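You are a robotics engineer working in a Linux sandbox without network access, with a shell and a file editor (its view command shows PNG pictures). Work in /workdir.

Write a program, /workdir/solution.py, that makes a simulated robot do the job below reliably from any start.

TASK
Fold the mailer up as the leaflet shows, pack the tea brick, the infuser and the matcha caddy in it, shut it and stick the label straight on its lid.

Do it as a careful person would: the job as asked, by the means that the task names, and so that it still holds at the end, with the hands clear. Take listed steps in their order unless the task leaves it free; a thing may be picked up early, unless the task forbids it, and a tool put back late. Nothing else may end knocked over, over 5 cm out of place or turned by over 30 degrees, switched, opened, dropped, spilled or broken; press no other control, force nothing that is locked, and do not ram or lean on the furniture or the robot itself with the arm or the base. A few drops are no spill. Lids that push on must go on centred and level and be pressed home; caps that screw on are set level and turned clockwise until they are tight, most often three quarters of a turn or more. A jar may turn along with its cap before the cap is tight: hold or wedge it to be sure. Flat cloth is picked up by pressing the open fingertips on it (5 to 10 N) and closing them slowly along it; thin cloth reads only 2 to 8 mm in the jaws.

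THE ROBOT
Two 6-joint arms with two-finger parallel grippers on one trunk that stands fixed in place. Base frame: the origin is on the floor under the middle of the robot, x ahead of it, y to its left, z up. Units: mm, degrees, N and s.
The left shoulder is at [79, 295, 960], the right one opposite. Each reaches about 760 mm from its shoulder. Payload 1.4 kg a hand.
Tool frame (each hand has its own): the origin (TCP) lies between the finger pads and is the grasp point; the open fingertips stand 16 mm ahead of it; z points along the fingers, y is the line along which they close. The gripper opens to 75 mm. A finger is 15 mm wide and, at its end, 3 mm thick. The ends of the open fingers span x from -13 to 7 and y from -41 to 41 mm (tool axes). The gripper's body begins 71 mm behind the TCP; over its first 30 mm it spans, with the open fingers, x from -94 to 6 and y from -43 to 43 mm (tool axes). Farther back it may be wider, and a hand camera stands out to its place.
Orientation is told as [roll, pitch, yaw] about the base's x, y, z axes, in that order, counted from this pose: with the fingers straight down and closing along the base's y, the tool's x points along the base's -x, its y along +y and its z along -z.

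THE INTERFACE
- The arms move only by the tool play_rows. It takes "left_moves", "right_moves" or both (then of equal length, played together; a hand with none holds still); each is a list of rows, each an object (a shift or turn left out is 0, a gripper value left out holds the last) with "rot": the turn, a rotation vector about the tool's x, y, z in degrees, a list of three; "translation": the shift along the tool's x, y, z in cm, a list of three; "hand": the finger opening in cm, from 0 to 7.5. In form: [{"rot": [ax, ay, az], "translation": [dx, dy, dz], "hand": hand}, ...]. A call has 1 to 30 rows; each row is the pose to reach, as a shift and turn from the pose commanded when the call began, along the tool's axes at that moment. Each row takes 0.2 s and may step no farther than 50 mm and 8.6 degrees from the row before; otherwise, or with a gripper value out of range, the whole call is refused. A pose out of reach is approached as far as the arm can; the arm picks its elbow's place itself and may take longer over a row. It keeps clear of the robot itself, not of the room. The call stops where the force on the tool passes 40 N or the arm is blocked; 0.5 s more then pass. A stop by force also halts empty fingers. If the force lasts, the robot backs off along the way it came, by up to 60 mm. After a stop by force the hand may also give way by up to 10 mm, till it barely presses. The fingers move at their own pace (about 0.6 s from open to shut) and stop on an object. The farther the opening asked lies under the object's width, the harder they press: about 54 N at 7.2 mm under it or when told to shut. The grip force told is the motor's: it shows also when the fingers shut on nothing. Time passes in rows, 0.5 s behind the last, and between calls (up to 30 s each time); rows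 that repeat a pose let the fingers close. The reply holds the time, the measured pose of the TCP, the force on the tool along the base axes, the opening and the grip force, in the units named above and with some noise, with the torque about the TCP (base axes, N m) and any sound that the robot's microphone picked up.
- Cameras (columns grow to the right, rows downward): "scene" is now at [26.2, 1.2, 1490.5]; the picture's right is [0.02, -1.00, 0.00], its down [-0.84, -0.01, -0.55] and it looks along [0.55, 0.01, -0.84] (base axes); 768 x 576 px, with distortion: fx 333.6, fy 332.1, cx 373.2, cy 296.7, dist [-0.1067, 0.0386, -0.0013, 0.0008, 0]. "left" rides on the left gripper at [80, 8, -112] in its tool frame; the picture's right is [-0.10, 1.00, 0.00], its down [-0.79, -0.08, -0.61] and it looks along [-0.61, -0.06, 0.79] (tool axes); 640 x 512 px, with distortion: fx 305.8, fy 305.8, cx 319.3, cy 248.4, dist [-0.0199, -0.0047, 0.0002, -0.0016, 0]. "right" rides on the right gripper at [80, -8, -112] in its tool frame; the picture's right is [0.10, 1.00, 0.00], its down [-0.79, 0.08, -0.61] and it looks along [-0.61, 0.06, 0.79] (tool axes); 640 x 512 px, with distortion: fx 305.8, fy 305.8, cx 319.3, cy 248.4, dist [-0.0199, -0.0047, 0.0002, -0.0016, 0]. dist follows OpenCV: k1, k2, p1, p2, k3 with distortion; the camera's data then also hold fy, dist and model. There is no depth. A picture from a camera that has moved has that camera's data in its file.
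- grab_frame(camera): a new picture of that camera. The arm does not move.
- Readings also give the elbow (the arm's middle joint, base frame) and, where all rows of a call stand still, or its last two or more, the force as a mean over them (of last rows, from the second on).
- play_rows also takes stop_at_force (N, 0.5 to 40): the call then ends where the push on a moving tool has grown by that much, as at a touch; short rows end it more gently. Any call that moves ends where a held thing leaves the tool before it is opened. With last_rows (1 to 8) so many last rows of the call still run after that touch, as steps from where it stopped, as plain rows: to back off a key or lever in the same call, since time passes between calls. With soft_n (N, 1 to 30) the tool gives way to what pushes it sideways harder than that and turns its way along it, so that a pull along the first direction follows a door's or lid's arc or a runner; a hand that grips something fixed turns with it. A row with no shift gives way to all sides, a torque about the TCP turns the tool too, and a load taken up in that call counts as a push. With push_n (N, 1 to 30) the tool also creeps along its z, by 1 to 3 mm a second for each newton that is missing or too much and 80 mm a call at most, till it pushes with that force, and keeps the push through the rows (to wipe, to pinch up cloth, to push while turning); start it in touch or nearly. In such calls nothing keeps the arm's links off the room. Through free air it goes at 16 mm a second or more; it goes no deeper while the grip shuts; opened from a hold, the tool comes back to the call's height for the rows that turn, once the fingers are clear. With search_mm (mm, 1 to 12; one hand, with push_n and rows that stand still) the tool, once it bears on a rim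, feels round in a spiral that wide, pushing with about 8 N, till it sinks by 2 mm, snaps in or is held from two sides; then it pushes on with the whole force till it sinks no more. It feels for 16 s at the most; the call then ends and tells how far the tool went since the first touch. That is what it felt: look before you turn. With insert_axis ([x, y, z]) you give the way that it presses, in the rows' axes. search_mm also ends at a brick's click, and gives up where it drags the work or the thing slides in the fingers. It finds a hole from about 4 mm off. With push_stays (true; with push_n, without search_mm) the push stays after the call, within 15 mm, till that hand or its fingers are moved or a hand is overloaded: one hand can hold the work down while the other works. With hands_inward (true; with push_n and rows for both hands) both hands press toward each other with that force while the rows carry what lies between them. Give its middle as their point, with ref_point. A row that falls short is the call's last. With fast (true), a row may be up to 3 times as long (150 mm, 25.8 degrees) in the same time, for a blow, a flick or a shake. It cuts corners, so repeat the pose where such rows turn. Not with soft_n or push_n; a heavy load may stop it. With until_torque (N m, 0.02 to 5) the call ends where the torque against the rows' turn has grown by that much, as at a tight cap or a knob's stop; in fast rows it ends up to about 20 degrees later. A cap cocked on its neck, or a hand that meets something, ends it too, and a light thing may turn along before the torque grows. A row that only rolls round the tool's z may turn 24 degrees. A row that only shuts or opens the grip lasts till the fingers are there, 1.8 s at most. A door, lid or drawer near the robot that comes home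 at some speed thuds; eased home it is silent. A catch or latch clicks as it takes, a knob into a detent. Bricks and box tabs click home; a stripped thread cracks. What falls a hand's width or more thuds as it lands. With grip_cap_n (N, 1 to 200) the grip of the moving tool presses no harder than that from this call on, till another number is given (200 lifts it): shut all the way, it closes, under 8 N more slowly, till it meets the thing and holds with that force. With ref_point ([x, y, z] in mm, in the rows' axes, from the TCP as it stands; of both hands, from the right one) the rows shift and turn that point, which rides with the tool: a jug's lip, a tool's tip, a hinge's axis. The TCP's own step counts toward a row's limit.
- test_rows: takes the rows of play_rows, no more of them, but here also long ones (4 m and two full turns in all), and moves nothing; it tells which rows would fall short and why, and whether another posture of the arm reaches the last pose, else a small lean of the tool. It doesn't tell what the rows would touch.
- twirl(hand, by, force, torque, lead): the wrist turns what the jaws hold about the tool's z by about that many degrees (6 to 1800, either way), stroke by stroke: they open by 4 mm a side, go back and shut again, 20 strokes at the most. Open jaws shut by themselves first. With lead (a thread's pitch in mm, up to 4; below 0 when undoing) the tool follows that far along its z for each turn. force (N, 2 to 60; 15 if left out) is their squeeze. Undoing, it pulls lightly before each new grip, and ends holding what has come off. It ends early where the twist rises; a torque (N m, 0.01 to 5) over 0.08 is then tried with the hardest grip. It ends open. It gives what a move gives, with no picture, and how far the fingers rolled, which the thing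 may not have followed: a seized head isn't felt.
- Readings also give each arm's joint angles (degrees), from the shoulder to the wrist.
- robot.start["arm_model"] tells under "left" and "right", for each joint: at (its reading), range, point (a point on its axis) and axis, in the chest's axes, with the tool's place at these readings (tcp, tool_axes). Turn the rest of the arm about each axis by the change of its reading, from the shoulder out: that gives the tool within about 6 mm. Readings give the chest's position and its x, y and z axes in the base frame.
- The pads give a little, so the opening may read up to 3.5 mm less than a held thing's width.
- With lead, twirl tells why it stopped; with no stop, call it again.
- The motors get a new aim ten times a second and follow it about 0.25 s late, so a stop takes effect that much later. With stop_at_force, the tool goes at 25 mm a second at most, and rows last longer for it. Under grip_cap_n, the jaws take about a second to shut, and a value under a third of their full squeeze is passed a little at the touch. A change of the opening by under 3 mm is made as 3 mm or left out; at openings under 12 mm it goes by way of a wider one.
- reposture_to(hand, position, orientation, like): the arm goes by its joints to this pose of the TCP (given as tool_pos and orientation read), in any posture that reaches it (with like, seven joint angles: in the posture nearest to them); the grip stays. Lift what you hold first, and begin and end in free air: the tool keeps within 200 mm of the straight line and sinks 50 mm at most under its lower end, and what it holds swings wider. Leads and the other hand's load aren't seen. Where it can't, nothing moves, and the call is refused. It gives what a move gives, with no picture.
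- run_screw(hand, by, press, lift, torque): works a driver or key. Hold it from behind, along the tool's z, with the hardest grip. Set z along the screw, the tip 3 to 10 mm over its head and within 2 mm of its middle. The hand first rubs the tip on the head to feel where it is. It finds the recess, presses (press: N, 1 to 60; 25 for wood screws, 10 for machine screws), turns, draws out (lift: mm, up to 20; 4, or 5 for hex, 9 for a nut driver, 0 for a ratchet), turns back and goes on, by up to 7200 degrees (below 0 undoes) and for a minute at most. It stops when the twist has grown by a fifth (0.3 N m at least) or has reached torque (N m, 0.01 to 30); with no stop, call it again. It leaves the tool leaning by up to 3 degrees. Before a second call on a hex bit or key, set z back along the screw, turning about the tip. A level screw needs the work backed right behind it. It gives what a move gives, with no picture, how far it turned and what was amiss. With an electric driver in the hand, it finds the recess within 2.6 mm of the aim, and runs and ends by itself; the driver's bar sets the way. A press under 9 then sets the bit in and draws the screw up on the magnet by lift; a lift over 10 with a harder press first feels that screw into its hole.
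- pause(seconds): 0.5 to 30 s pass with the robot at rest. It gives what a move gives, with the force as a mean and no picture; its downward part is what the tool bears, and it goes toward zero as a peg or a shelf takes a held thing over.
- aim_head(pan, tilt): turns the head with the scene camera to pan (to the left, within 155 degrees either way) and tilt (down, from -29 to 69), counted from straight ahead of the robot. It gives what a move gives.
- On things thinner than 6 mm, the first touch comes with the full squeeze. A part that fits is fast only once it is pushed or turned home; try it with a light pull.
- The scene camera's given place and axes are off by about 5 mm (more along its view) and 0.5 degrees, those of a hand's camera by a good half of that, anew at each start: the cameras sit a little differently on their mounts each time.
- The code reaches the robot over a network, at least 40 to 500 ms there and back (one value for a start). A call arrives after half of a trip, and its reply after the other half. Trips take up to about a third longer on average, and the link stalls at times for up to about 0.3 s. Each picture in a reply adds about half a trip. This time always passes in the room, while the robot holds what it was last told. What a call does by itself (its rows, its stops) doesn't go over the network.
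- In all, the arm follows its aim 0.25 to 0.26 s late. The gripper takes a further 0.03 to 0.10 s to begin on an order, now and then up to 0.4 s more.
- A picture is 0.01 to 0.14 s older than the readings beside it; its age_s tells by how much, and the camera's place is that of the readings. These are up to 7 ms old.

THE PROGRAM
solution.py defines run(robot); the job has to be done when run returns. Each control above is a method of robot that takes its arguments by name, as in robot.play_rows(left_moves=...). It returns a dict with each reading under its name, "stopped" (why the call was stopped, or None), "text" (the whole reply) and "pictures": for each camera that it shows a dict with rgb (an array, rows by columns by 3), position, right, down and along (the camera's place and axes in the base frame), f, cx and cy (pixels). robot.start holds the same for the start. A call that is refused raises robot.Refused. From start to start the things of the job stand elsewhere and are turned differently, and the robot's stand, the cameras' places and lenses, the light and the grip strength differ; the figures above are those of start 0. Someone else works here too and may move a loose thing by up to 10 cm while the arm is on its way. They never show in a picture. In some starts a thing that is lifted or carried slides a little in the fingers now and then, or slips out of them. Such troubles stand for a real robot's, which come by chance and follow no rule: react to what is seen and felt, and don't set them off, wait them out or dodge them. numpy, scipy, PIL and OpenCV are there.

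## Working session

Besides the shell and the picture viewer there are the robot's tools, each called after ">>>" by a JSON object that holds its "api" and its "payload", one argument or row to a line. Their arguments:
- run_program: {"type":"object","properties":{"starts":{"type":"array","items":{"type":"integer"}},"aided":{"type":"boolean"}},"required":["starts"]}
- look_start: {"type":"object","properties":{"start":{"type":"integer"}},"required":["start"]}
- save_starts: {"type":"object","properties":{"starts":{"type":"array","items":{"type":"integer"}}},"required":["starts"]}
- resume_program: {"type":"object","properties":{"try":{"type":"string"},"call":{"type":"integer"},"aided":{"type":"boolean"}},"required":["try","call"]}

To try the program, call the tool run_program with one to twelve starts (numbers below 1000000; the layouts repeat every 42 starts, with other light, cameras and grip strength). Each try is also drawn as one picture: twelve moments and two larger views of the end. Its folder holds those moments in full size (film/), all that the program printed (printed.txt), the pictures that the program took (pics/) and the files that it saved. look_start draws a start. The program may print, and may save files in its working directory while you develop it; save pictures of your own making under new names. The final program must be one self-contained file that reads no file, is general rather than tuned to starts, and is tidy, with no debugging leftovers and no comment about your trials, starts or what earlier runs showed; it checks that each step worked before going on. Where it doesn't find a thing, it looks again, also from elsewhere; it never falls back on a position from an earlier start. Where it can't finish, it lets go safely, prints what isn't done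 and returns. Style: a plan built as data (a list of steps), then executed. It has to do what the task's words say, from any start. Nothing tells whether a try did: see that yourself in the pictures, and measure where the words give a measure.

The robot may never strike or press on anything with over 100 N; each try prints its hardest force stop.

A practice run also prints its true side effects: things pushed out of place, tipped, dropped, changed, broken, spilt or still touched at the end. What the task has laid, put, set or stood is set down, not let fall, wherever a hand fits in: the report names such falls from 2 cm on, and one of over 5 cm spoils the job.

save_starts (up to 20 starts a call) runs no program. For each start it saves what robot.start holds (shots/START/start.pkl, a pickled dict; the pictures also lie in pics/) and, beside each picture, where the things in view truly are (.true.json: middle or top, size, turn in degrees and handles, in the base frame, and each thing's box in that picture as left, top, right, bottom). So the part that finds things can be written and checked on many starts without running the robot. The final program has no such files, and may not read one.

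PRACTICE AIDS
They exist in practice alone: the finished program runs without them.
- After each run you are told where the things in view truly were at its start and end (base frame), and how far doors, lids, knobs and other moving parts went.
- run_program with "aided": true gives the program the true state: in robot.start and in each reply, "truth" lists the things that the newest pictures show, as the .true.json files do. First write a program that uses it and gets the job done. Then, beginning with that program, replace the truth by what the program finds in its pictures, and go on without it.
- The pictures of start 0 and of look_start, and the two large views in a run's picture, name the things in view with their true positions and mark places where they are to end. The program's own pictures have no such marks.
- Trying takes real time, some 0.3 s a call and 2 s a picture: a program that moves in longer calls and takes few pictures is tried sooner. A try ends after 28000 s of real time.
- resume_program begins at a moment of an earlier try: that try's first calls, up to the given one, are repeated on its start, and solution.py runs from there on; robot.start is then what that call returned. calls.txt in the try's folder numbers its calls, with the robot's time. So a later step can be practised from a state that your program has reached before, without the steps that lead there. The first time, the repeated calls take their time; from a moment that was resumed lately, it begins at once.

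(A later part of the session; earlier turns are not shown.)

View /tmp/a.png

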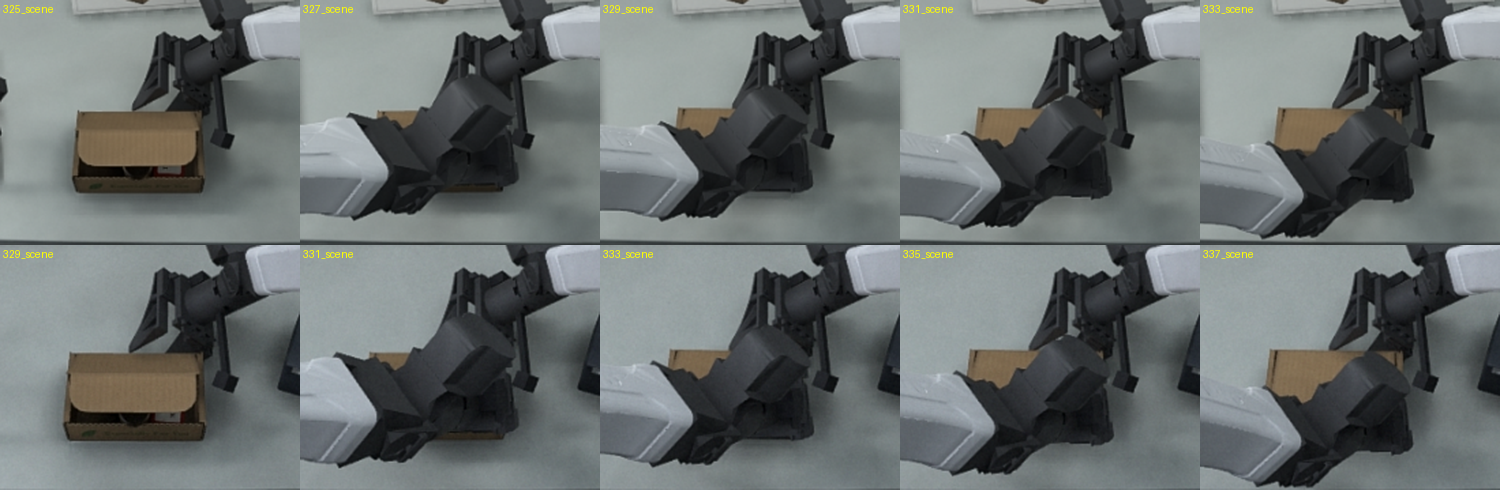

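```bash
cd /workdir && wc -l src/*.py && cat src/h_pack.py
```

```text
  132 src/aa_geom.py
   47 src/ab_card.py
  115 src/b_camera.py
   99 src/bb_fit.py
  122 src/bc_things.py
  231 src/c_rig.py
  149 src/e_job.py
  165 src/f_fold.py
  107 src/g_sides.py
  131 src/h_pack.py
   60 src/i_label.py
   62 src/z_plan.py
 1420 total


# ---------------------------------------------------------------- packing

# name: width in the jaws, spin and roll of the hand over the mailer, and the fingertips' way down into it
GOODS = {"tea brick": (46, 0, 11, [(0, -30, 78), (0, -38, 20), (0, -51, 16), (0, -51, 11)]),
         "infuser": (44, 90, 7, [(-10, 12, 80), (-16, 9, 18), (-19, 1, 14), (-19, 1, 10)]),
         "matcha caddy": (55, 90, -15, [(6, 44, 82), (14, 47, 46), (19, 47, 22), (20, 40, 19), (20, 40, 14.5)])}


def lean_lid_back(job):
    def lid(angle, **more):
        return to(carry(panel_pose("lid", {"back": 89, "lid": angle}), (190, 55, CARD + 2)), lean(-45, 20, 0), **more)

    clamp(job, "left", 33)
    carry_to(job, "left", job.between_things(25, 190, 195), 0)
    job.expected = {"lid": -18}
    job.move("right", [lid(25, grip=0), lid(0), lid(-40, push=(1.5, 0, -1), speed=80), At(rows=10), lid(-10, push=0), lid(20)])
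    unclamp(job, "left")


def is_packed(job, name):
    job.inspect()
    place, score = seek_thing(job.rig.look("scene"), name, job.box @ frame(CARD * Z), 70)
    return score > 0.4 and (np.abs(carry(inverse(job.box), place[:3, 3])) < (38, 68, 9)).all()


def pack(job, name):
    width, spin, roll, way = GOODS[name]
    arm, place = job.hands["left"], job.find("left", name)
    grasp = max((place @ frame(axes=turn(Z * heading)) @ to((0, 0, 7), lean(-25, 0, 0)).pose
                 for heading in range(0, 360, 180 if THINGS[name][2] else 10)), key=lambda pose: arm.room(At(pose)))
    job.rig.move({"left": [At(frame(50 * Z) @ grasp), At(grasp, speed=80)]})
    job.rig.move({"left": [At(grip=width - 9)]})
    require(abs(arm.opening - width + 1.5) < 4, f"the {name} is not in the fingers")
    job.taken["left"] = grasp
    job.rig.move({"left": [At(frame(36 * Z) @ grasp, speed=80)]})
    job.sight(["right"])
    axes = turn(-Z * spin) @ turn(-X * roll) @ lean(-25, 0, 0)
    job.move("left", [to((-15, 150, 50), turn(Z * spin / 4) @ axes), to((-15, 145, 82), turn(Z * spin / 4) @ axes), to(way[0], axes)])
    require(arm.opening > width - 5.5, f"the {name} has slipped out")
    job.move("left", [to(point, axes) for point in way[1:]], speed=60)
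    require(gap(arm.pose, arm.goal)[2] < 10, f"the {name} does not go down to the floor")
    job.move("left", [At(grip=width + 6)])
    del job.taken["left"]
    job.move("left", [job.shifted("left", (-5, 8, 70), speed=80), job.shifted("left", (-20, 100, 100))])


# ---------------------------------------------------------------- shutting the lid


def crease_flap(job, hand, name, point, slant, bent, eased):
    """Takes a flap of the lid by its edge and leads lid and flap to two pairs of angles in turn."""
    def held(lid, angle, out=0):
        return by_edge(panel_pose(name, {"back": 89, "lid": lid, name: angle}), point, slant, out)

    flap = name.replace("left", hand)
    job.folds.setdefault(flap, 0)
    clamp(job, OTHER[hand], 33)
    job.sight([hand])
    first, job.expected = (job.folds["lid"], job.folds[flap]), {"lid": -14, flap: eased[1]}
    near = held(*first)
    near.pose[:3, :3] = held(first[0], max(first[1], 12)).pose[:3, :3]
    job.move(hand, [At(near.pose @ frame(-60 * Z), 45, speed=220), near, At(grip=0, rows=5)])
    require(job.hands[hand].opening > 0.5, f"the {flap} is not in the fingers")
    for start, end, rows in ((first, bent, 15), (bent, eased, 1)):
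        job.move(hand, [held(*angles) for angles in np.linspace(start, end, 5)[1:]] + [At(rows=rows)], speed=90)
    job.move(hand, [At(grip=30)])
    job.move(hand, [held(*eased, 60)])


def fold_wing(job, hand):
    """Bends a wing halfway, then squeezes it against the lid so that it stays square to it."""
    def astride(v, behind, ahead, **more):
        middle = panel_pose("lid", {"back": 89, "lid": -14}) @ frame((ahead - behind) / 2 * Z)
        return by_edge(middle, (172, v), 35, grip=ahead + behind, **more)

    crease_flap(job, hand, "left wing", (183, 113), 33, (-28, 112), (-14, 60))
    job.expected[f"{hand} wing"] = 94
    job.move(hand, [astride(135, 20, 29, speed=150), astride(105, 20, 29, speed=150), astride(76, 18, 29), astride(60, 7, 24),
                    astride(50, 7, 15), astride(47, 7, 6.5), At(rows=25)], speed=50)
    job.move(hand, [astride(50, 12, 55, rows=4)])
    job.move(hand, [astride(135, 12, 55)])
    unclamp(job, OTHER[hand])


def fold_tuck(job):
    crease_flap(job, "left", "tuck", (245, 42), 49, (-45, 110), (-5, 58))
    unclamp(job, "right")


def wings_in(job):
    """Presses on the tuck flap beside its crease, slowly, since a quick or level push would shove the mailer away."""
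    def ridge(lid, **more):
        return to(carry(panel_pose("tuck", {**job.folds, "lid": lid}), (229, 0, 0)), lean(-3, 35, 0), **more)

    lid, job.expected = job.folds["lid"], {"lid": 42}
    job.move("left", [At(frame((0, v, 20)) @ ridge(lid).pose, 0, speed=220) for v in (130, 0)] + [ridge(lid)], speed=60)
    job.move("left", [ridge(angle, push=-1.5 * Z) for angle in np.linspace(lid, 72, 6)[1:]] + [At(rows=15)], speed=15)
    job.move("left", [ridge(45, push=0), ridge(25), At(frame((0, 130, 10)) @ ridge(25).pose)])


def tuck_in(job):
    """With the right fingers planted behind the mailer, bends the tuck flap under and leads it behind the front wall."""
    def flap(lid, tuck, off=0, **more):
        def point(lid, tuck):
            return carry(panel_pose("tuck", {"back": 90, "lid": lid, "tuck": tuck}), (247, -32, -1 - off))

        levers = np.degrees([point(lid + 1, tuck), point(lid, tuck + 1)] - point(lid, tuck))
        force = np.linalg.pinv(levers) @ (4 * (lid - 25), 2.2 * (tuck - 60))
        return to(point(lid, tuck), lean(-35, 25, 90), -17.5, grip=35, push=0 if off else force, **more)

    def behind(*point, **more):
        return to(point, lean(-1, 48, 0), 31, **more)

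    now, job.expected = (job.folds["lid"], job.folds["tuck"]), {"lid": 72, "tuck": 100}
    job.move("right", [behind(85, 150, 90, grip=62, speed=220), behind(74, 33, 20), behind(63, 28, 0, speed=30), At(push=-12 * Z)])
    job.move("left", [flap(*now, off=50, speed=220), flap(*now, off=2)], speed=40)
    for rows in (((44, 70), (48, 98), (53, 113)), ((62, 114),), ((73, 108),)):
        job.move("left", [flap(*row) for row in rows], speed=40)
    job.move("left", [At(push=0, rows=2)])
    job.move("left", [At(grip=48)])
    job.move("left", [job.shifted("left", (-25, 15, 35))])
    job.move("right", [At(push=0, rows=3), behind(74, 33, 20), behind(85, 150, 90)])


def press_lid(job):
    above, job.expected = lean(-10, 25, 90), {"lid": 90, "tuck": 90}
    job.move("left", [to((-30, 0, 140), above, grip=0), to((-22, 0, 90), above), to((-30, 0, 57), above, push=-3 * Z, speed=40),
                      At(push=-8 * Z), At(rows=20)])
    job.move("left", [At(push=0, rows=2), to((-42, 30, 110), above)])
```

```bash
cd /workdir && cat src/e_job.py && cat dev/e.py dev/mk.sh 2>/dev/null || ls
```

```text
# ---------------------------------------------------------------- what the robot knows, and its basic moves

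MIRRORS = {"left": np.eye(4), "right": np.diag([1.0, -1.0, 1.0, 1.0])}


def lean(back, out, spin):
    """Axes of the left hand: it leans toward the lid and to the left; spin turns its camera from the front to the left."""
    return turn((-out, back, 0)) @ turn(-Z * spin) @ FINGERS_DOWN


def to(point, axes, finger=0, **more):
    """A waypoint in the mailer's frame; the tip of a finger that far along the closing line goes to the point."""
    return At(frame(point, axes) @ frame((-2, -finger, 0)), **more)


WATCH = to((-10, 200, 125), lean(-8, 35, 70), grip=75)


class Job:
    """Paths are written for the left hand in the mailer's frame; the right hand takes their mirror image."""

    def __init__(self, rig):
        self.rig = rig
        self.hands = rig.hands
        self.box = on_table(400, 0, 0)
        self.folds = {}
        self.expected = {}
        self.locked = set()
        self.places = {}
        self.room = {}
        self.taken = {}

    def placed(self, hand, at, base=None):
        base = (self.box if base is None else base) @ MIRRORS[hand]
        at = copy.copy(at)
        if at.pose is not None:
            at.pose = base @ at.pose @ MIRRORS[hand]
        if at.push is not None:
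            at.push = base[:3, :3] @ at.push
        return at

    def move(self, hand, path, other=None, base=None, **options):
        paths = {hand: path, OTHER[hand]: other} if other else {hand: path}
        self.rig.move({name: [self.placed(name, at, base) for at in some] for name, some in paths.items()}, **options)

    def local(self, hand, pose):
        return MIRRORS[hand] @ inverse(self.box) @ pose @ MIRRORS[hand]

    def shifted(self, hand, shift, **more):
        return At(frame(shift) @ self.local(hand, self.hands[hand].goal), **more)

    def braced(self, hand, path, **options):
        """The other hand, which holds the mailer down, takes up the level part of the push."""
        down = self.hands[OTHER[hand]].push * Z
        bracing = [At() if at.push is None else At(push=down + np.clip(at.push * (-0.7, 0.7, 0), -4, 4)) for at in path]
        self.move(hand, path, bracing, **options)

    def steer(self, hand, path):
        """Pushes along a path, learning from each lag what force the card takes."""
        arm, extra, last = self.hands[hand], np.zeros(3), path[0].push
        for at in path:
            extra, last = Rotation.align_vectors([at.push], [last])[0].apply(extra), at.push
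            for _ in range(3):
                self.braced(hand, [At(at.pose, at.grip, at.push + extra)], speed=50)
                lag, levers = gap(arm.goal, arm.pose)[:3], arm_levers(hand, arm.angles)
                more = 0.7 * np.linalg.solve(1000 * levers / JOINT_STIFFNESS @ levers.T + np.eye(3), lag)
                extra += more @ (self.box @ MIRRORS[hand])[:3, :3] / max(1, np.linalg.norm(more) / 2.5)
                if np.linalg.norm(lag) < 6:
                    break

    def bear(self, hand, way, travel):
        """Pushes harder and harder till the fingers have gone that far, then lets the crease settle."""
        arm, way = self.hands[hand], self.placed(hand, At(push=way)).push
        start = arm.pose
        for _ in range(12):
            self.rig.move({hand: [At(push=arm.push + 2 * way)]})
            if gap(arm.pose, start)[:3] @ way > travel or np.linalg.norm(arm.force) > 31:
                break
        self.rig.move({hand: [At(push=arm.push - 4 * way), At(rows=22)]})

    def hold(self, hand, point, axes, force):
        self.move(hand, [to((point[0] - 45, max(point[1], 170), 110), axes, grip=0, speed=220),
                         to((point[0] - 12, point[1] + 15, 70), axes), to((*point, 12), axes),
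                         to((*point, CARD), axes, speed=25), At(push=-force * Z)])

    def let_go(self, hand):
        self.move(hand, [At(push=0, rows=4), self.shifted(hand, (-12, 15, 70)), self.shifted(hand, (-45, 100, 110))])

    def stand_back(self):
        self.rig.move({hand: [At(frame((270, s * 480, 940), FINGERS_DOWN), 75)] for hand, s in SIDE.items()}, speed=220)

    def between_things(self, y, left, right):
        """The y nearest to the wished one that leaves so much room to the goods and to the feeder."""
        low, high = self.room["right"] + right, self.room["left"] - left
        return np.clip(y, low, high) if low < high else (2 * low + high) / 3

    def sight(self, cameras=HANDS):
        """Measures where the mailer lies and how its creases stand: as expected, as they were, or in between."""
        pictures = [self.rig.look(camera) for camera in ("scene", *cameras)]
        before = {**dict.fromkeys(self.expected, 0), **self.folds}
        spreads = {"box": (15, 15, 6), **{name: 12 for name in before if name not in self.locked}}
        spreads.update({picture: (1, 1, 1, 0.25, 0.25, 0.25) for picture in pictures})
        fits = []
        for share in (1, 0.5, 0) if self.expected else (0,):
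            folds = {name: angle + share * (self.expected.get(name, angle) - angle) for name, angle in before.items()}
            found, _, shares = fit_mailer(pictures, self.box, folds, spreads)
            fits.append((found["support"] * (1 + 0.005 * share), np.mean(shares), found))
        _, fitting, found = max(fits, key=lambda fit: fit[0])
        require(fitting > 0.5, "the mailer does not look as it should")
        self.box, self.folds, self.expected = found["box"], {name: found[name] for name in before}, {}

    def inspect(self):
        """Looks at the mailer from both sides; if it is not where it was, looks for it."""
        watch = [WATCH, At()]
        for again in (True, False):
            self.move("left", watch, watch, on_table(410, np.clip(self.box[1, 3], -120, 160), 0), speed=220)
            with contextlib.suppress(Trouble if again else ()):
                return self.sight()
            self.stand_back()
            self.box, _ = seek_mailer(self.rig.look("scene"), on_table(400, 0, 0), self.folds)

    def find(self, hand, name):
        """Looks at a thing from close by; if it is not there, looks over the whole table first."""
        for _ in range(3):
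            place = self.places[name]
            heading = atan(place[1, 3] - 300 * SIDE[hand], place[0, 3] - 60)
            view = frame(place[:3, 3] + 100 * Z, turn(Z * heading) @ lean(-25, 0, 0))
            self.rig.move({hand: [At(view, 75), At()]}, speed=220)
            self.places[name], score = seek_thing(self.rig.look(hand), name, frame(place[:3, 3]), 50)
            if score > 0.5 and np.linalg.norm(gap(self.places[name], place)[:3]) < 25:
                return self.places[name]
            self.stand_back()
            self.places[name], score = seek_thing(self.rig.look("scene"), name, frame(HAUNTS[name]), 330)
            require(score > 0.3, f"the {name} is not in sight")
        raise Trouble(f"the {name} cannot be made out from close by")

    def withdraw(self):
        """After trouble: stops pushing, puts back what is still held, and draws both hands up and away."""
        self.rig.move({hand: [At(push=0)] for hand in HANDS})
        for hand, arm in self.hands.items():
            origin = self.taken.pop(hand, None)
            if origin is not None and arm.opening > arm.grip + 0.1:
                self.rig.move({hand: [At(frame(90 * Z) @ arm.goal), At(frame(90 * Z) @ origin), At(origin, speed=60)]})
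            self.rig.move({hand: [At(grip=arm.opening + 14)]}, grip_cap_n=200)
        for hand, arm in self.hands.items():
            self.rig.move({hand: [At(frame((-10, 30 * SIDE[hand], max(TABLE + 130 - arm.goal[2, 3], 40))) @ arm.goal)]}, speed=80)
        self.stand_back()
ATTEMPTS=3
PEEK=[('steer',('scene',)),('tuck_in',('scene',))]
def go(j): steps(j,0)
# usage: mk.sh [run/call ...]
cd /workdir; (cat src/*.py; echo "STATES=["; for a in "$@"; do echo "'$(base64 -w0 runs/${a%/*}/state_${a#*/}.pkl)',"; done; echo "]"; cat dev/dbg.py dev/e.py) > solution.py; python3 -m py_compile solution.py
```

```bash
cd /workdir && cat src/c_rig.py src/ab_card.py src/z_plan.py dev/dbg.py
```

```text
# ---------------------------------------------------------------- moving the hands


class Trouble(Exception):
    """A step did not work."""


def require(condition, complaint):
    if not condition:
        raise Trouble(complaint)


JOINT_STIFFNESS = vec(80, 80, 80, 10, 10, 10)
JOINT_LAG = vec(0.25, 0.85, 0.55, 0.45, 0.45, 0.35)
FINGER_ENDS = np.array([(5, 39.7, 0), (5, -39.7, 0)])
JOINT_PLAY = vec(0.11, 0.02, 0, 0, 0, 0.05)
# An arm's errors: joint offsets, sag of joints 2 to 5, pose of the arm's foot, pose of the camera.
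ERROR_MEAN = np.r_[0, 0.2, 0.6, 0.5, 0, 0, 0.05, 0.03, 0.33, 0.85, 5, 0, -2.5, 0.15, -1.25, 0, 0, 0, 0, -0.25, 0, 0]
ERROR_SPREAD = np.r_[0.7, 0.8, 0.8, 3, 2, 2, 0.015, 0.03, 0.1, 0.15, 14, 10, 3, 0.25, 0.35, 0.05, [2.5] * 3, [0.3] * 3]


class Hand:
    """One arm: what was commanded, what is read, and where its fingertips truly are."""

    def __init__(self, name, reply):
        self.name = name
        self.error = ERROR_MEAN.copy()
        self.misfits = []
        self.mount = None
        self.take(reply)
        self.grip = min(self.opening, 75)
        self.start_from_reading()

    def take(self, reply):
        axes = Rotation.from_euler("xyz", reply[self.name + "_orientation"], degrees=True).as_matrix() @ FINGERS_DOWN
        self.reading = frame(vec(*reply[self.name + "_tool_pos"]) + TIP * axes[:, 2], axes)
        self.angles = arm_angles(self.name, self.reading)
        self.opening = reply[self.name + "_opening"]
        self.force = vec(*reply[self.name + "_ft_force"])

    def start_from_reading(self):
        self.command, self.aim = self.reading, self.angles
        self.way, self.push = np.zeros(6), np.zeros(3)

    @staticmethod
    def joint_error(q, error):
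        pitch = q[1] + q[2] + q[3] - 90
        wrist = cos(pitch) * (1.1 + 0.53 * cos(q[4]))
        elbow = wrist + 5.43 * sin(q[1] + q[2] - ELBOW_CRANK)
        weights = vec(elbow + 8.4 * sin(q[1]), elbow, wrist, -0.53 * sin(q[4]) * sin(pitch))
        return error[:6] + np.r_[0, error[6:10] * weights, 0]

    def foot_error(self, error):
        foot = frame(vec(60, 300 * SIDE[self.name], 920))
        return foot @ nudge(error[10:16]) @ inverse(foot)

    def true_pose(self, q, error=None):
        error = self.error if error is None else error
        return self.foot_error(error) @ arm_chain(self.name, q + self.joint_error(q, error))[0]

    def angles_for(self, pose):
        wanted = arm_angles(self.name, inverse(self.foot_error(self.error)) @ pose)
        q = wanted
        for _ in range(2):
            q = wanted - self.joint_error(q, self.error)
        return q

    def room(self, *waypoints):
        """How many degrees the joints stay within their limits."""
        q = np.array([self.angles_for(at.pose) for at in waypoints])
        return min((q - JOINT_LOW).min(), (JOINT_HIGH - q).min())

    @property
    def settled(self):
        return self.angles - JOINT_PLAY * self.way

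    @property
    def pose(self):
        return self.true_pose(self.settled)

    @property
    def goal(self):
        return self.true_pose(self.aim)

    def camera_at(self, q):
        return self.true_pose(q) @ self.mount @ nudge(self.error[16:])

    def follow(self, rows):
        """For each row: the joint angles, the way each joint last turned, the pose to command, grip and push."""
        aim, way, command = self.aim, self.way, self.command
        for at in rows:
            q = self.angles_for(at.pose)
            if (q < JOINT_LOW - 3).any() or (q > JOINT_HIGH + 3).any():
                raise Trouble(f"the {self.name} hand cannot reach {at.pose[:3, 3].round()}")
            aim, way = q, np.clip(way + (q - aim) / 0.15, -1, 1)
            strain = np.degrees(arm_levers(self.name, q).T @ at.push / JOINT_STIFFNESS)
            strain /= max(1, np.abs(strain).max() / 13.5)
            led = arm_chain(self.name, np.clip(q + JOINT_LAG * way + strain, JOINT_LOW, JOINT_HIGH - 1))[0]
            size = (np.linalg.norm(gap(led, command).reshape(2, 3), axis=1) / (47, 8.5)).max()
            command = led if size <= 1 else between(command, led, 1 / size)
            yield aim, way, command, at.grip, at.push

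    def calibrate(self, sightings, picture, tips):
        """Fits the arm's errors to sightings (joint angles, camera pose, its covariance)."""
        floor = np.diag(np.repeat([0.4, 0.08], 3)**2)
        weights = [np.linalg.cholesky(np.linalg.inv(2 * scatter + floor)).T for _, _, scatter in sightings]

        def misfit(x):
            error = ERROR_MEAN + x * ERROR_SPREAD
            mount = self.mount @ nudge(error[16:])
            poses = [weight @ gap(inverse(camera) @ self.true_pose(q, error) @ mount, np.eye(4))
                     for weight, (q, camera, _) in zip(weights, sightings)]
            ends = picture.placed(mount).project(FINGER_ENDS)
            return np.r_[np.ravel(poses), np.ravel(ends[ends[:, 0].argsort()] - tips) / 0.6, x]

        first = least_squares(misfit, np.zeros(len(ERROR_MEAN)))
        result = least_squares(misfit, first.x, loss="soft_l1", f_scale=2)
        self.error = ERROR_MEAN + result.x * ERROR_SPREAD
        self.misfits = np.linalg.norm(result.fun[:6 * len(sightings)].reshape(-1, 6), axis=1)


def between(start, end, share):
    step = gap(end, start) * share
    return frame(start[:3, 3] + step[:3], turn(step[3:]) @ start[:3, :3])


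class At:
    """A waypoint: fingertip pose, finger opening and the force to exert. What is left out stays as it was."""

    def __init__(self, pose=None, grip=None, push=None, speed=None, rows=1):
        self.pose, self.grip, self.speed, self.rows = pose, grip, speed, rows
        self.push = None if push is None else np.zeros(3) + push

    def after(self, last):
        fields = zip((self.pose, self.grip, self.push), (last.pose, last.grip, last.push))
        return At(*(old if new is None else new for new, old in fields), self.speed, self.rows)

    def rows_from(self, last, speed):
        shift, twist = np.linalg.norm(gap(self.pose, last.pose).reshape(2, 3), axis=1)
        change = np.linalg.norm(self.push - last.push)
        return int(np.ceil(max(shift / (0.2 * (self.speed or speed)), twist / 7, change / 4, self.rows)))

    def toward(self, end, share):
        return At(between(self.pose, end.pose, share), end.grip, self.push + share * (end.push - self.push))


class Rig:
    """Moves the fingertips along true poses, leading each joint by what its friction holds back."""

    def __init__(self, robot):
        self.robot = robot
        self.reply = robot.start if "left_tool_pos" in robot.start else robot.pause(seconds=0.5)
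        self.hands = {name: Hand(name, self.reply) for name in HANDS}
        self.heard = ""
        self.tints = {}
        self.head_error = np.eye(4)

    def take(self, reply):
        self.reply = reply
        self.heard += reply["text"]
        for hand in self.hands.values():
            hand.take(reply)
        return reply

    def move(self, paths, speed=150, **options):
        """Paths list waypoints for each hand; the hands go through them in step."""
        rows = {name: [] for name in paths}
        now = {name: At(self.hands[name].goal, self.hands[name].grip, self.hands[name].push) for name in paths}
        for index in range(max(map(len, paths.values()))):
            then = {name: (path[index] if index < len(path) else At()).after(now[name]) for name, path in paths.items()}
            count = max(then[name].rows_from(now[name], speed) for name in paths)
            for name in paths:
                rows[name] += [now[name].toward(then[name], (k + 1) / count) for k in range(count)]
            now = then
        done, shortfalls = 0, 0
        while done < len(rows[name]):
            played, short = self.play({name: some[done:done + 30] for name, some in rows.items()}, options)
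            done, shortfalls = done + played, shortfalls + short
            if shortfalls > 2:
                raise Trouble("a pose is out of reach")

    def play(self, rows, options):
        """Returns how many rows were played, and whether the last of them fell short."""
        states = {name: list(self.hands[name].follow(some)) for name, some in rows.items()}
        moves = {}
        for name, some in states.items():
            origin = inverse(self.hands[name].command @ frame(-TIP * Z))
            steps = [(origin @ command @ frame(-TIP * Z), grip) for _, _, command, grip, _ in some]
            moves[name + "_moves"] = [{"translation": (step[:3, 3] / 10).tolist(), "rot": rotvec(step[:3, :3]).tolist(),
                                       "hand": float(min(grip, 75)) / 10} for step, grip in steps]
        reply = self.take(self.robot.play_rows(**moves, **options))
        short = {name: int(row) for name, row in re.findall(r"(left|right) hand out of reach.*?rows? (\d+)", reply["text"])}
        played = min(short.values(), default=len(some))
        for name, some in states.items():
            hand = self.hands[name]
            hand.aim, hand.way, hand.command, hand.grip, hand.push = some[played - 1]
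        for name, hand in self.hands.items():
            if reply["stopped"] or name in short:
                hand.start_from_reading()
                with contextlib.suppress(self.robot.Refused):
                    self.swing(name, hand.goal)
        if reply["stopped"]:
            raise Trouble(reply["stopped"])
        return played, bool(short)

    def swing(self, name, pose):
        """Goes through free air by the joints. That also tells the commanded pose anew."""
        hand = self.hands[name]
        q = hand.angles_for(pose)
        way = np.clip(hand.way + (q - hand.aim) / 0.15, -1, 1)
        command = arm_chain(name, q + JOINT_LAG * way)[0]
        euler = Rotation.from_matrix(command[:3, :3] @ FINGERS_DOWN).as_euler("xyz", degrees=True)
        self.take(self.robot.reposture_to(hand=name, position=carry(command, -TIP * Z).tolist(), orientation=euler.tolist(),
                                          like=np.insert(q, 2, 0).tolist()))
        hand.aim, hand.way, hand.command, hand.push = q, way, command, np.zeros(3)

    def look(self, camera):
        picture = Picture(self.robot.grab_frame(camera=camera)["pictures"][camera])
        if camera in HANDS:
            hand = self.hands[camera]
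            if hand.mount is None:
                hand.mount = inverse(hand.reading) @ picture.pose
            picture.pose = hand.camera_at(hand.settled)
        else:
            picture.pose = picture.pose @ self.head_error
        if camera not in self.tints:
            self.tints[camera] = table_tint(picture)
        picture.rgb /= self.tints[camera]
        return picture


# ---------------------------------------------------------------- the mailer
# Its frame: u toward the lid, v to the left, z up from the table, origin under the middle of the base.


def both_sides(half):
    return half + [(u, -v) for u, v in half[::-1] if v]


def panel_table():
    """name: (parent, a point on the crease, the way out from the crease, outline), all on the flat blank."""
    table = {
        "base": (None, (-55.5, 0), (1, 0), both_sides([(-55.5, 93.3), (55.5, 93.3)])),
        "front": ("base", (-55.5, 0), (-1, 0),
                  both_sides([(-99.5, 0), (-101, 5.5), (-105, 9.3), (-110, 11), (-110, 90), (-55.5, 90)])),
        "back": ("base", (55.5, 0), (1, 0), both_sides([(55.5, 90), (110.4, 90)])),
        "lid": ("back", (110.4, 0), (1, 0), both_sides([(110.4, 82.6), (218, 82.6)])),
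        "tuck": ("lid", (218, 0), (1, 0),
                 both_sides([(218, 77), (245, 77), (253.4, 75.3), (260.6, 70.6), (265.3, 63.4), (267, 55)]))}
    for side, s in SIDE.items():
        ear = [(59, 90), (59, 136), (62.5, 140), (92.7, 140), (106.5, 116.5), (108, 90)]
        for name, parent, crease, outline in (
                ("front ear", "front", 90, [(-u, v) for u, v in ear[::-1]]),
                ("back ear", "back", 90, ear),
                ("outer", "base", 93.3, [(-56.7, 93.3), (-56.7, 148.3), (56.7, 148.3), (56.7, 93.3)]),
                ("top", side + " outer", 148.3, [(-53.3, 148.3), (-53, 155.1), (53, 155.1), (53.3, 148.3)]),
                ("inner", side + " top", 155.1, [(-53, 155.1), (-50.5, 207), (50.5, 207), (53, 155.1)]),
                ("wing", "lid", 82.6, [(113.3, 82.6), (115, 91), (120, 99.5), (126, 106.3), (133, 111.7),
                                       (145, 119.5), (158.5, 127), (195, 127), (210, 82.6)])):
            table[f"{side} {name}"] = (parent, (0, s * crease), (0, s), [(u, s * v) for u, v in outline[::s]])
    return table


PANELS = panel_table()


def crease_pose(name, angle):
    _, crease, way, _ = PANELS[name]
    pivot = vec(*crease, CARD / 2)
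    axes = turn(vec(way[1], -way[0], 0) * angle)
    return frame(pivot - axes @ pivot, axes)


def panel_pose(name, folds):
    """Carries points of the flat blank to where the folds (name: degrees) put that panel."""
    return panel_pose(PANELS[name][0], folds) @ crease_pose(name, folds.get(name, 0)) if name else np.eye(4)


# ---------------------------------------------------------------- the plan


def folded(least):
    """A check: each of these creases is seen to stand at its angle or beyond."""
    def check(job, *_):
        job.inspect()
        return all(job.folds.get(name, 0) / angle >= 1 for name, angle in least.items())

    return check


# Each step: what it is for, what does it, what tells that it is done, and the details given to both.
PLAN = [
    ("find the things", survey, is_surveyed),
    ("slide the blank within reach", bring_in_reach, is_in_reach),
    *((f"calibrate the {hand} arm", calibrate, is_calibrated, hand) for hand in HANDS),
    ("prise the front wall off the table", prise_front, folded({"front": 15})),
    ("lift the lid off the table", lift_lid, folded({"back": 30})),
    ("fold the front wall up", crease_front, folded({"front": 60})),
    ("fold the back wall up", crease_back, folded({"back": 87})),
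    *((f"roll the {hand} wall over its ears", fold_side, is_locked, hand) for hand in HANDS),
    ("lean the lid back", lean_lid_back, folded({"lid": -10})),
    *((f"pack the {name}", pack, is_packed, name) for name in GOODS),
    *((f"fold the {hand} wing", fold_wing, folded({f"{hand} wing": 83}), hand) for hand in HANDS[::-1]),
    ("fold the tuck flap", fold_tuck, folded({"tuck": 48})),
    ("lead the wings inside the walls", wings_in, folded({"lid": 27, "left wing": 78, "right wing": 78})),
    ("lead the tuck flap behind the front wall", tuck_in, folded({"lid": 60, "tuck": 88})),
    ("press the lid home", press_lid, folded({"lid": 87})),
    ("stick the label on", stick_label, is_labelled),
]
ATTEMPTS = 5


def carry_out(job, title, action, check, *details):
    """Tries a step till its check passes, backing off after each trouble. Tells whether it worked."""
    def guarded(function):
        try:
            return function(job, *details)
        except troubles as trouble:
            print(f"Trouble trying to {title}: {trouble}")
        for _ in range(ATTEMPTS):
            with contextlib.suppress(*troubles):
                return job.withdraw()

    troubles = Trouble, job.rig.robot.Refused
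    for _ in range(ATTEMPTS):
        guarded(action)
        if guarded(check):
            return True
    return False


def run(robot):
    job = Job(Rig(robot))
    left_over = list(itertools.dropwhile(lambda step: carry_out(job, *step), PLAN))
    if left_over:
        print("Not done:", "; ".join(title for title, *_ in left_over))
    else:
        print("The mailer is packed, shut and labelled.")

import time,pickle,os,sys,traceback,base64
np.set_printoptions(precision=1,suppress=True,linewidth=170)
NAMES={'front':'front wall','back':'back wall','lid':'lid','tuck':'tuck flap',**{f'{s} {a}':f'{s} {b}' for s in HANDS for a,b in (('front ear','front ear'),('back ear','back ear'),('outer','outer wall'),('top','wall top'),('inner','inner wall'),('wing','lid wing'))}}
def N(v,d=0): return '('+','.join(f'{x:.{d}f}'.replace('-0','0') if round(x,d)==0 else f'{x:.{d}f}' for x in np.ravel(v))+')'
def xyw(b): return N([b[0,3],b[1,3],atan(b[1,0],b[0,0])])
def ab(k): return 'tilt' if k=='base' else ''.join(w[0] for w in k.split())
class Spy:
    def __init__(s,robot,n=0):
        s._r=robot; s.start=robot.start; s.Refused=robot.Refused; s.n=n; s.T={t['name']:t for t in robot.start.get('truth',[])}; s.t0=time.time(); s.all=dict(s.T); s.fresh={}
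    def __getattr__(s,name):
        def f(**k):
            try: r=getattr(s._r,name)(**k)
            except s.Refused as e: print('   REFUSED',name,str(e)[:200]); raise
            s.n+=1
            if name=='grab_frame':
                s.T={t['name']:t for t in r.get('truth',[])}; s.all.update(s.T); s.fresh.update(s.T); s.derive()
            else:
                s.fresh={}
                extra=[l[:150] for l in r['text'].split('\n') if not l.startswith(('t:','left_','right_','chest','head','left joints','right joints','stops so far'))]
                if extra: print('   NOTE',s.n,extra)
            return r
        return f
    def box(s):
        m=s.all['mailer']; return on_table(*m['centre'][:2],m['yaw']+90)
    def derive(s):
        if 'mailer' not in s.all: return
        T=s.fresh; I=inverse(s.box())
        def put(n,v):
            if 'axis' not in T.get('mailer '+n,{}): T['mailer '+n]=s.all['mailer '+n]=dict(now=v)
        for h,sg in SIDE.items():
            for w,k in (('back',1),('front',-1)):
                t=T.get(f'mailer {h} {w} ear')
                if t: a=I[:3,:3]@t['axis']*sg; put(w+' wall',(atan(k*a[2],a[0])+60)%360-60)
            t=T.get(f'mailer {h} lid wing')
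            if t:
                a=I[:3,:3]@t['axis']*sg; p=carry(I,t['pivot'])-53*a; put('back wall',atan(p[2]-1.4,p[0]-55.5)); put('lid',(atan(a[2],a[0])+60)%360-60-T['mailer back wall']['now'])
    def folds(s): return {k:s.fresh['mailer '+n]['now'] for k,n in NAMES.items() if 'mailer '+n in s.fresh}
LOOKS=[]; PEEK=[]; LAST={}
_look=Rig.look
def look(g,c):
    p=_look(g,c); H=g.hands.get(c)
    LOOKS.append(dict(n=g.robot.n,cam=c,pose=p.pose,tint=g.tints[c],hand=H and dict(H.__dict__),box=JOB.box,folds=dict(JOB.folds),expected=dict(JOB.expected),locked=set(JOB.locked),T=dict(g.robot.fresh),all=dict(g.robot.all),by=where()))
    return p
Rig.look=look
def where():
    st=[x for x in traceback.extract_stack() if x.filename.endswith('solution.py')]; names=[x.name for x in st]
    return '>'.join(n for n in names[max([i for i,n in enumerate(names) if n in('step','go')],default=0)+1:] if n not in ('where','look','move','spy_move','peek','sight','spy_sight','<listcomp>'))
_fit=fit_mailer
def fit_mailer(*a,**k):
    r=_fit(*a,**k); LAST.setdefault('fits',[]).append(r); return r
_sight=Job.sight
def spy_sight(j,*a,**k):
    LAST['fits']=[]
    try: return _sight(j,*a,**k)
    finally:
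        f,u,sh=max(LAST['fits'],key=lambda r:(r[0]['box'] is j.box,r[0]['support'])); R=j.rig.robot; T=R.folds()
        print(f'  {R.n} sight',N(np.array(sh)*100),xyw(f['box']),'d'+N(gap(f['box'],R.box())[[0,1,5]]) if 'mailer' in R.fresh else '',
              ' '.join(f"{ab(k)}={f[k]:.0f}"+(f"/{T[k]:.0f}" if k in T and abs(T[k]-f[k])>1.5 else '' if k in T else '?') for k in j.folds if k not in j.locked and k in f),
              ' '.join(f'!{ab(k)}={v:.0f}' for k,v in T.items() if abs(v-j.folds.get(k,0))>4 and (k not in j.folds or (k in j.locked and abs(v-j.folds[k])>12))))
Job.sight=spy_sight
def keep(j): 
    g=j.rig; pickle.dump(dict(n=g.robot.n,t=g.reply['t'],hands={h:H.__dict__ for h,H in g.hands.items()},all=g.robot.all,rig=dict(tints=g.tints,head_error=g.head_error),job={k:v for k,v in j.__dict__.items() if k not in('rig','hands')}),open(f'state_{g.robot.n}.pkl','wb'))
def peek(j,tag='',cams=('scene','left','right')):
    I=inverse(j.box); g=j.rig
    for c in cams: g.look(c)
    R=g.robot
    print('    ',R.n,tag,' '.join(f"{h[0]}{N((I@H.pose)[:3,3])}d{N(I[:3,:3]@gap(H.pose,H.goal)[:3])}F{N(I[:3,:3]@H.force)}g{H.opening}" for h,H in g.hands.items() if h in SHOW),
       ' '.join(f'{ab(k)}={v:.0f}' for k,v in R.folds().items() if (abs(v-j.folds[k])>12 if k in j.locked or (k.endswith('outer') and k.replace('outer','inner') in j.locked) else abs(v)>3)),'box'+N(gap(R.box(),j.box)[[0,1,5]]) if 'mailer' in R.fresh else ''); keep(j)
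_move=Rig.move
def spy_move(g,paths,*a,**k):
    _move(g,paths,*a,**k); w=where()
    for key,cams in PEEK:
        if key in w and 'inspect' not in w and 'stand_back' not in w: peek(JOB,w.split('>')[-1],[c for c in cams if c!='hand']+(list(paths)[:1] if 'hand' in cams else [])); break
Rig.move=spy_move
def step(j,title,action,check,*args):
    def step(j,*args):
        keep(j); print(f"[{j.rig.robot.n}] t={j.rig.reply['t']:.0f}",action.__name__,*args[:2]); pickle.dump(LOOKS,open('looks.pkl','wb'))
        try: action(j,*args)
        except Trouble as e:
            print('TROUBLE',j.rig.robot.n,[(x.name,x.line[:60]) for x in traceback.extract_tb(e.__traceback__) if x.name not in ('step','require','move','play','spy_move','spy_play','_play','spy_sight')][-2:]); peek(j,'after'); raise
    if RETRY: require(carry_out(j,title,step,check,*args),'given up')
    else: step(j,*args); require(check(j,*args),'check')
_seek=seek_thing
def seek_thing(p,name,*a):
    q,s=_seek(p,name,*a); R=JOB.rig.robot; t=R.fresh.get(name); o=''
    if t and 'mailer' in R.all:
        W=JOB.box@inverse(R.box()); o='d'+N(np.r_[(q[:3,3]-carry(W,t['centre']))[:2],((atan(q[1,0],q[0,0])-t['yaw']+(name!='label')*90)%180-90)*bool(THINGS[name][2])])+' at'+N(np.r_[carry(inverse(R.box()),t['centre']),(t.get('yaw',0)-R.all['mailer']['yaw']+45)%90-45,t.get('tilt',0)])
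    if 'survey' not in where(): print(f'  {R.n} seek',name,f'{s:.2f}',o)
    return q,s
RETRY=True; SHOW=set(HANDS)
def steps(j,a,b=None):
    for s in PLAN[a:b]: step(j,*s)
def run(robot):
    global JOB
    sys.stdout=open('log.txt','w',1); robot=Spy(robot); g=Rig(robot); JOB=j=Job(g)
    if STATES and g.reply['t']>1:
        S=min((pickle.loads(base64.b64decode(x)) for x in STATES),key=lambda S:abs(S.get('t',g.reply['t'])-g.reply['t'])+sum(np.abs(gap(S['hands'][h]['reading'],g.hands[h].reading)).sum() for h in HANDS)); robot.n+=S['n']; robot.all={**S['all'],**robot.T}
        for h in HANDS: g.hands[h].__dict__.update(S['hands'][h])
        g.__dict__.update(S['rig']); j.__dict__.update(S['job']); g.take(g.reply)
    try: go(j); keep(j); print(f"[{robot.n}] t={g.reply['t']:.0f} END")
    except Trouble as e: print('STOP',robot.n,e)
    except BaseException: print('\n'.join(l[:160] for l in traceback.format_exc(limit=-3).split('\n') if l.strip(' ~^')))
    pickle.dump(LOOKS,open('looks.pkl','wb'))
def hands(j,tag=''):
    I=inverse(j.box); print('    ',j.rig.robot.n,tag,' '.join(f"{h[0]}{N((I@H.pose)[:3,3])}d{N(I[:3,:3]@gap(H.pose,H.goal)[:3])}P{N(I[:3,:3]@H.push)}F{N(I[:3,:3]@H.force)}g{H.opening}" for h,H in j.hands.items() if h in SHOW))
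SPLIT={}
_play=Rig.play
TR=open('trace.txt','w',1)
_play0=_play
def _play(g,rows,options):
    C={h:[s[2] for s in g.hands[h].follow(some)] for h,some in rows.items()}; before={h:g.hands[h].reading for h in rows}
    try: return _play0(g,rows,options)
    except Trouble as e:
        m=re.search(r'row (\d+)',str(e))
        if m:
            for h in rows: c=C[h][int(m[1])-1]; print('   STOPPED',h,N(gap(c,before[h])),N(arm_angles(h,c)-arm_angles(h,before[h])),file=TR)
        raise
    finally:
        I=inverse(JOB.box); print(g.robot.n,where().replace('>spy_play>_play',''),' '.join(f"{h[0]}{N((I@H.pose)[:3,3])}d{N(I[:3,:3]@gap(H.pose,H.goal)[:3])}"+(f"P{N(I[:3,:3]@H.push)}e{np.abs(arm_angles(h,H.command)-H.angles).max():.0f}" if H.push.any() else '')+f"F{N(I[:3,:3]@H.force)}g{H.opening:.0f}" for h,H in g.hands.items() if h in rows or H.push.any()),file=TR)
def spy_play(g,rows,options):
    w=where(); n=[v for k,v in SPLIT.items() if k in w and 'stand_back' not in w and 'inspect' not in w]
    if not n: return _play(g,rows,options)
    r=_play(g,{h:s[:n[0]] for h,s in rows.items()},options); (peek(JOB,'',SPLIT['cams']) if 'cams' in SPLIT else hands(JOB)); return r
Rig.play=spy_play
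```

```bash
cd /workdir && ls runs | tail -12; ls runs/099_start1; grep -n "" runs/099_start1/trace.txt | sed -n '285,312p' | cut -c1-220
```

```text
097_start6
098_start8
099_start1
099_start11
099_start12
099_start13
099_start15
099_start2
099_start4
099_start6
099_start7
099_start8
calls.txt
film
film.png
log.txt
looks.pkl
pics
printed.txt
solution.py
state_0.pkl
state_114.pkl
state_142.pkl
state_15.pkl
state_170.pkl
state_181.pkl
state_197.pkl
state_213.pkl
state_229.pkl
state_248.pkl
state_267.pkl
state_281.pkl
state_290.pkl
state_292.pkl
state_294.pkl
state_296.pkl
state_298.pkl
state_300.pkl
state_302.pkl
state_304.pkl
state_306.pkl
state_308.pkl
state_312.pkl
state_314.pkl
state_316.pkl
state_318.pkl
state_320.pkl
state_322.pkl
state_324.pkl
state_326.pkl
state_328.pkl
state_33.pkl
state_330.pkl
state_334.pkl
state_336.pkl
state_338.pkl
state_340.pkl
state_342.pkl
state_344.pkl
state_346.pkl
state_348.pkl
state_350.pkl
state_352.pkl
state_5.pkl
state_51.pkl
state_62.pkl
state_74.pkl
state_78.pkl
state_80.pkl
state_82.pkl
state_84.pkl
state_86.pkl
state_88.pkl
state_90.pkl
state_96.pkl
trace.txt
```

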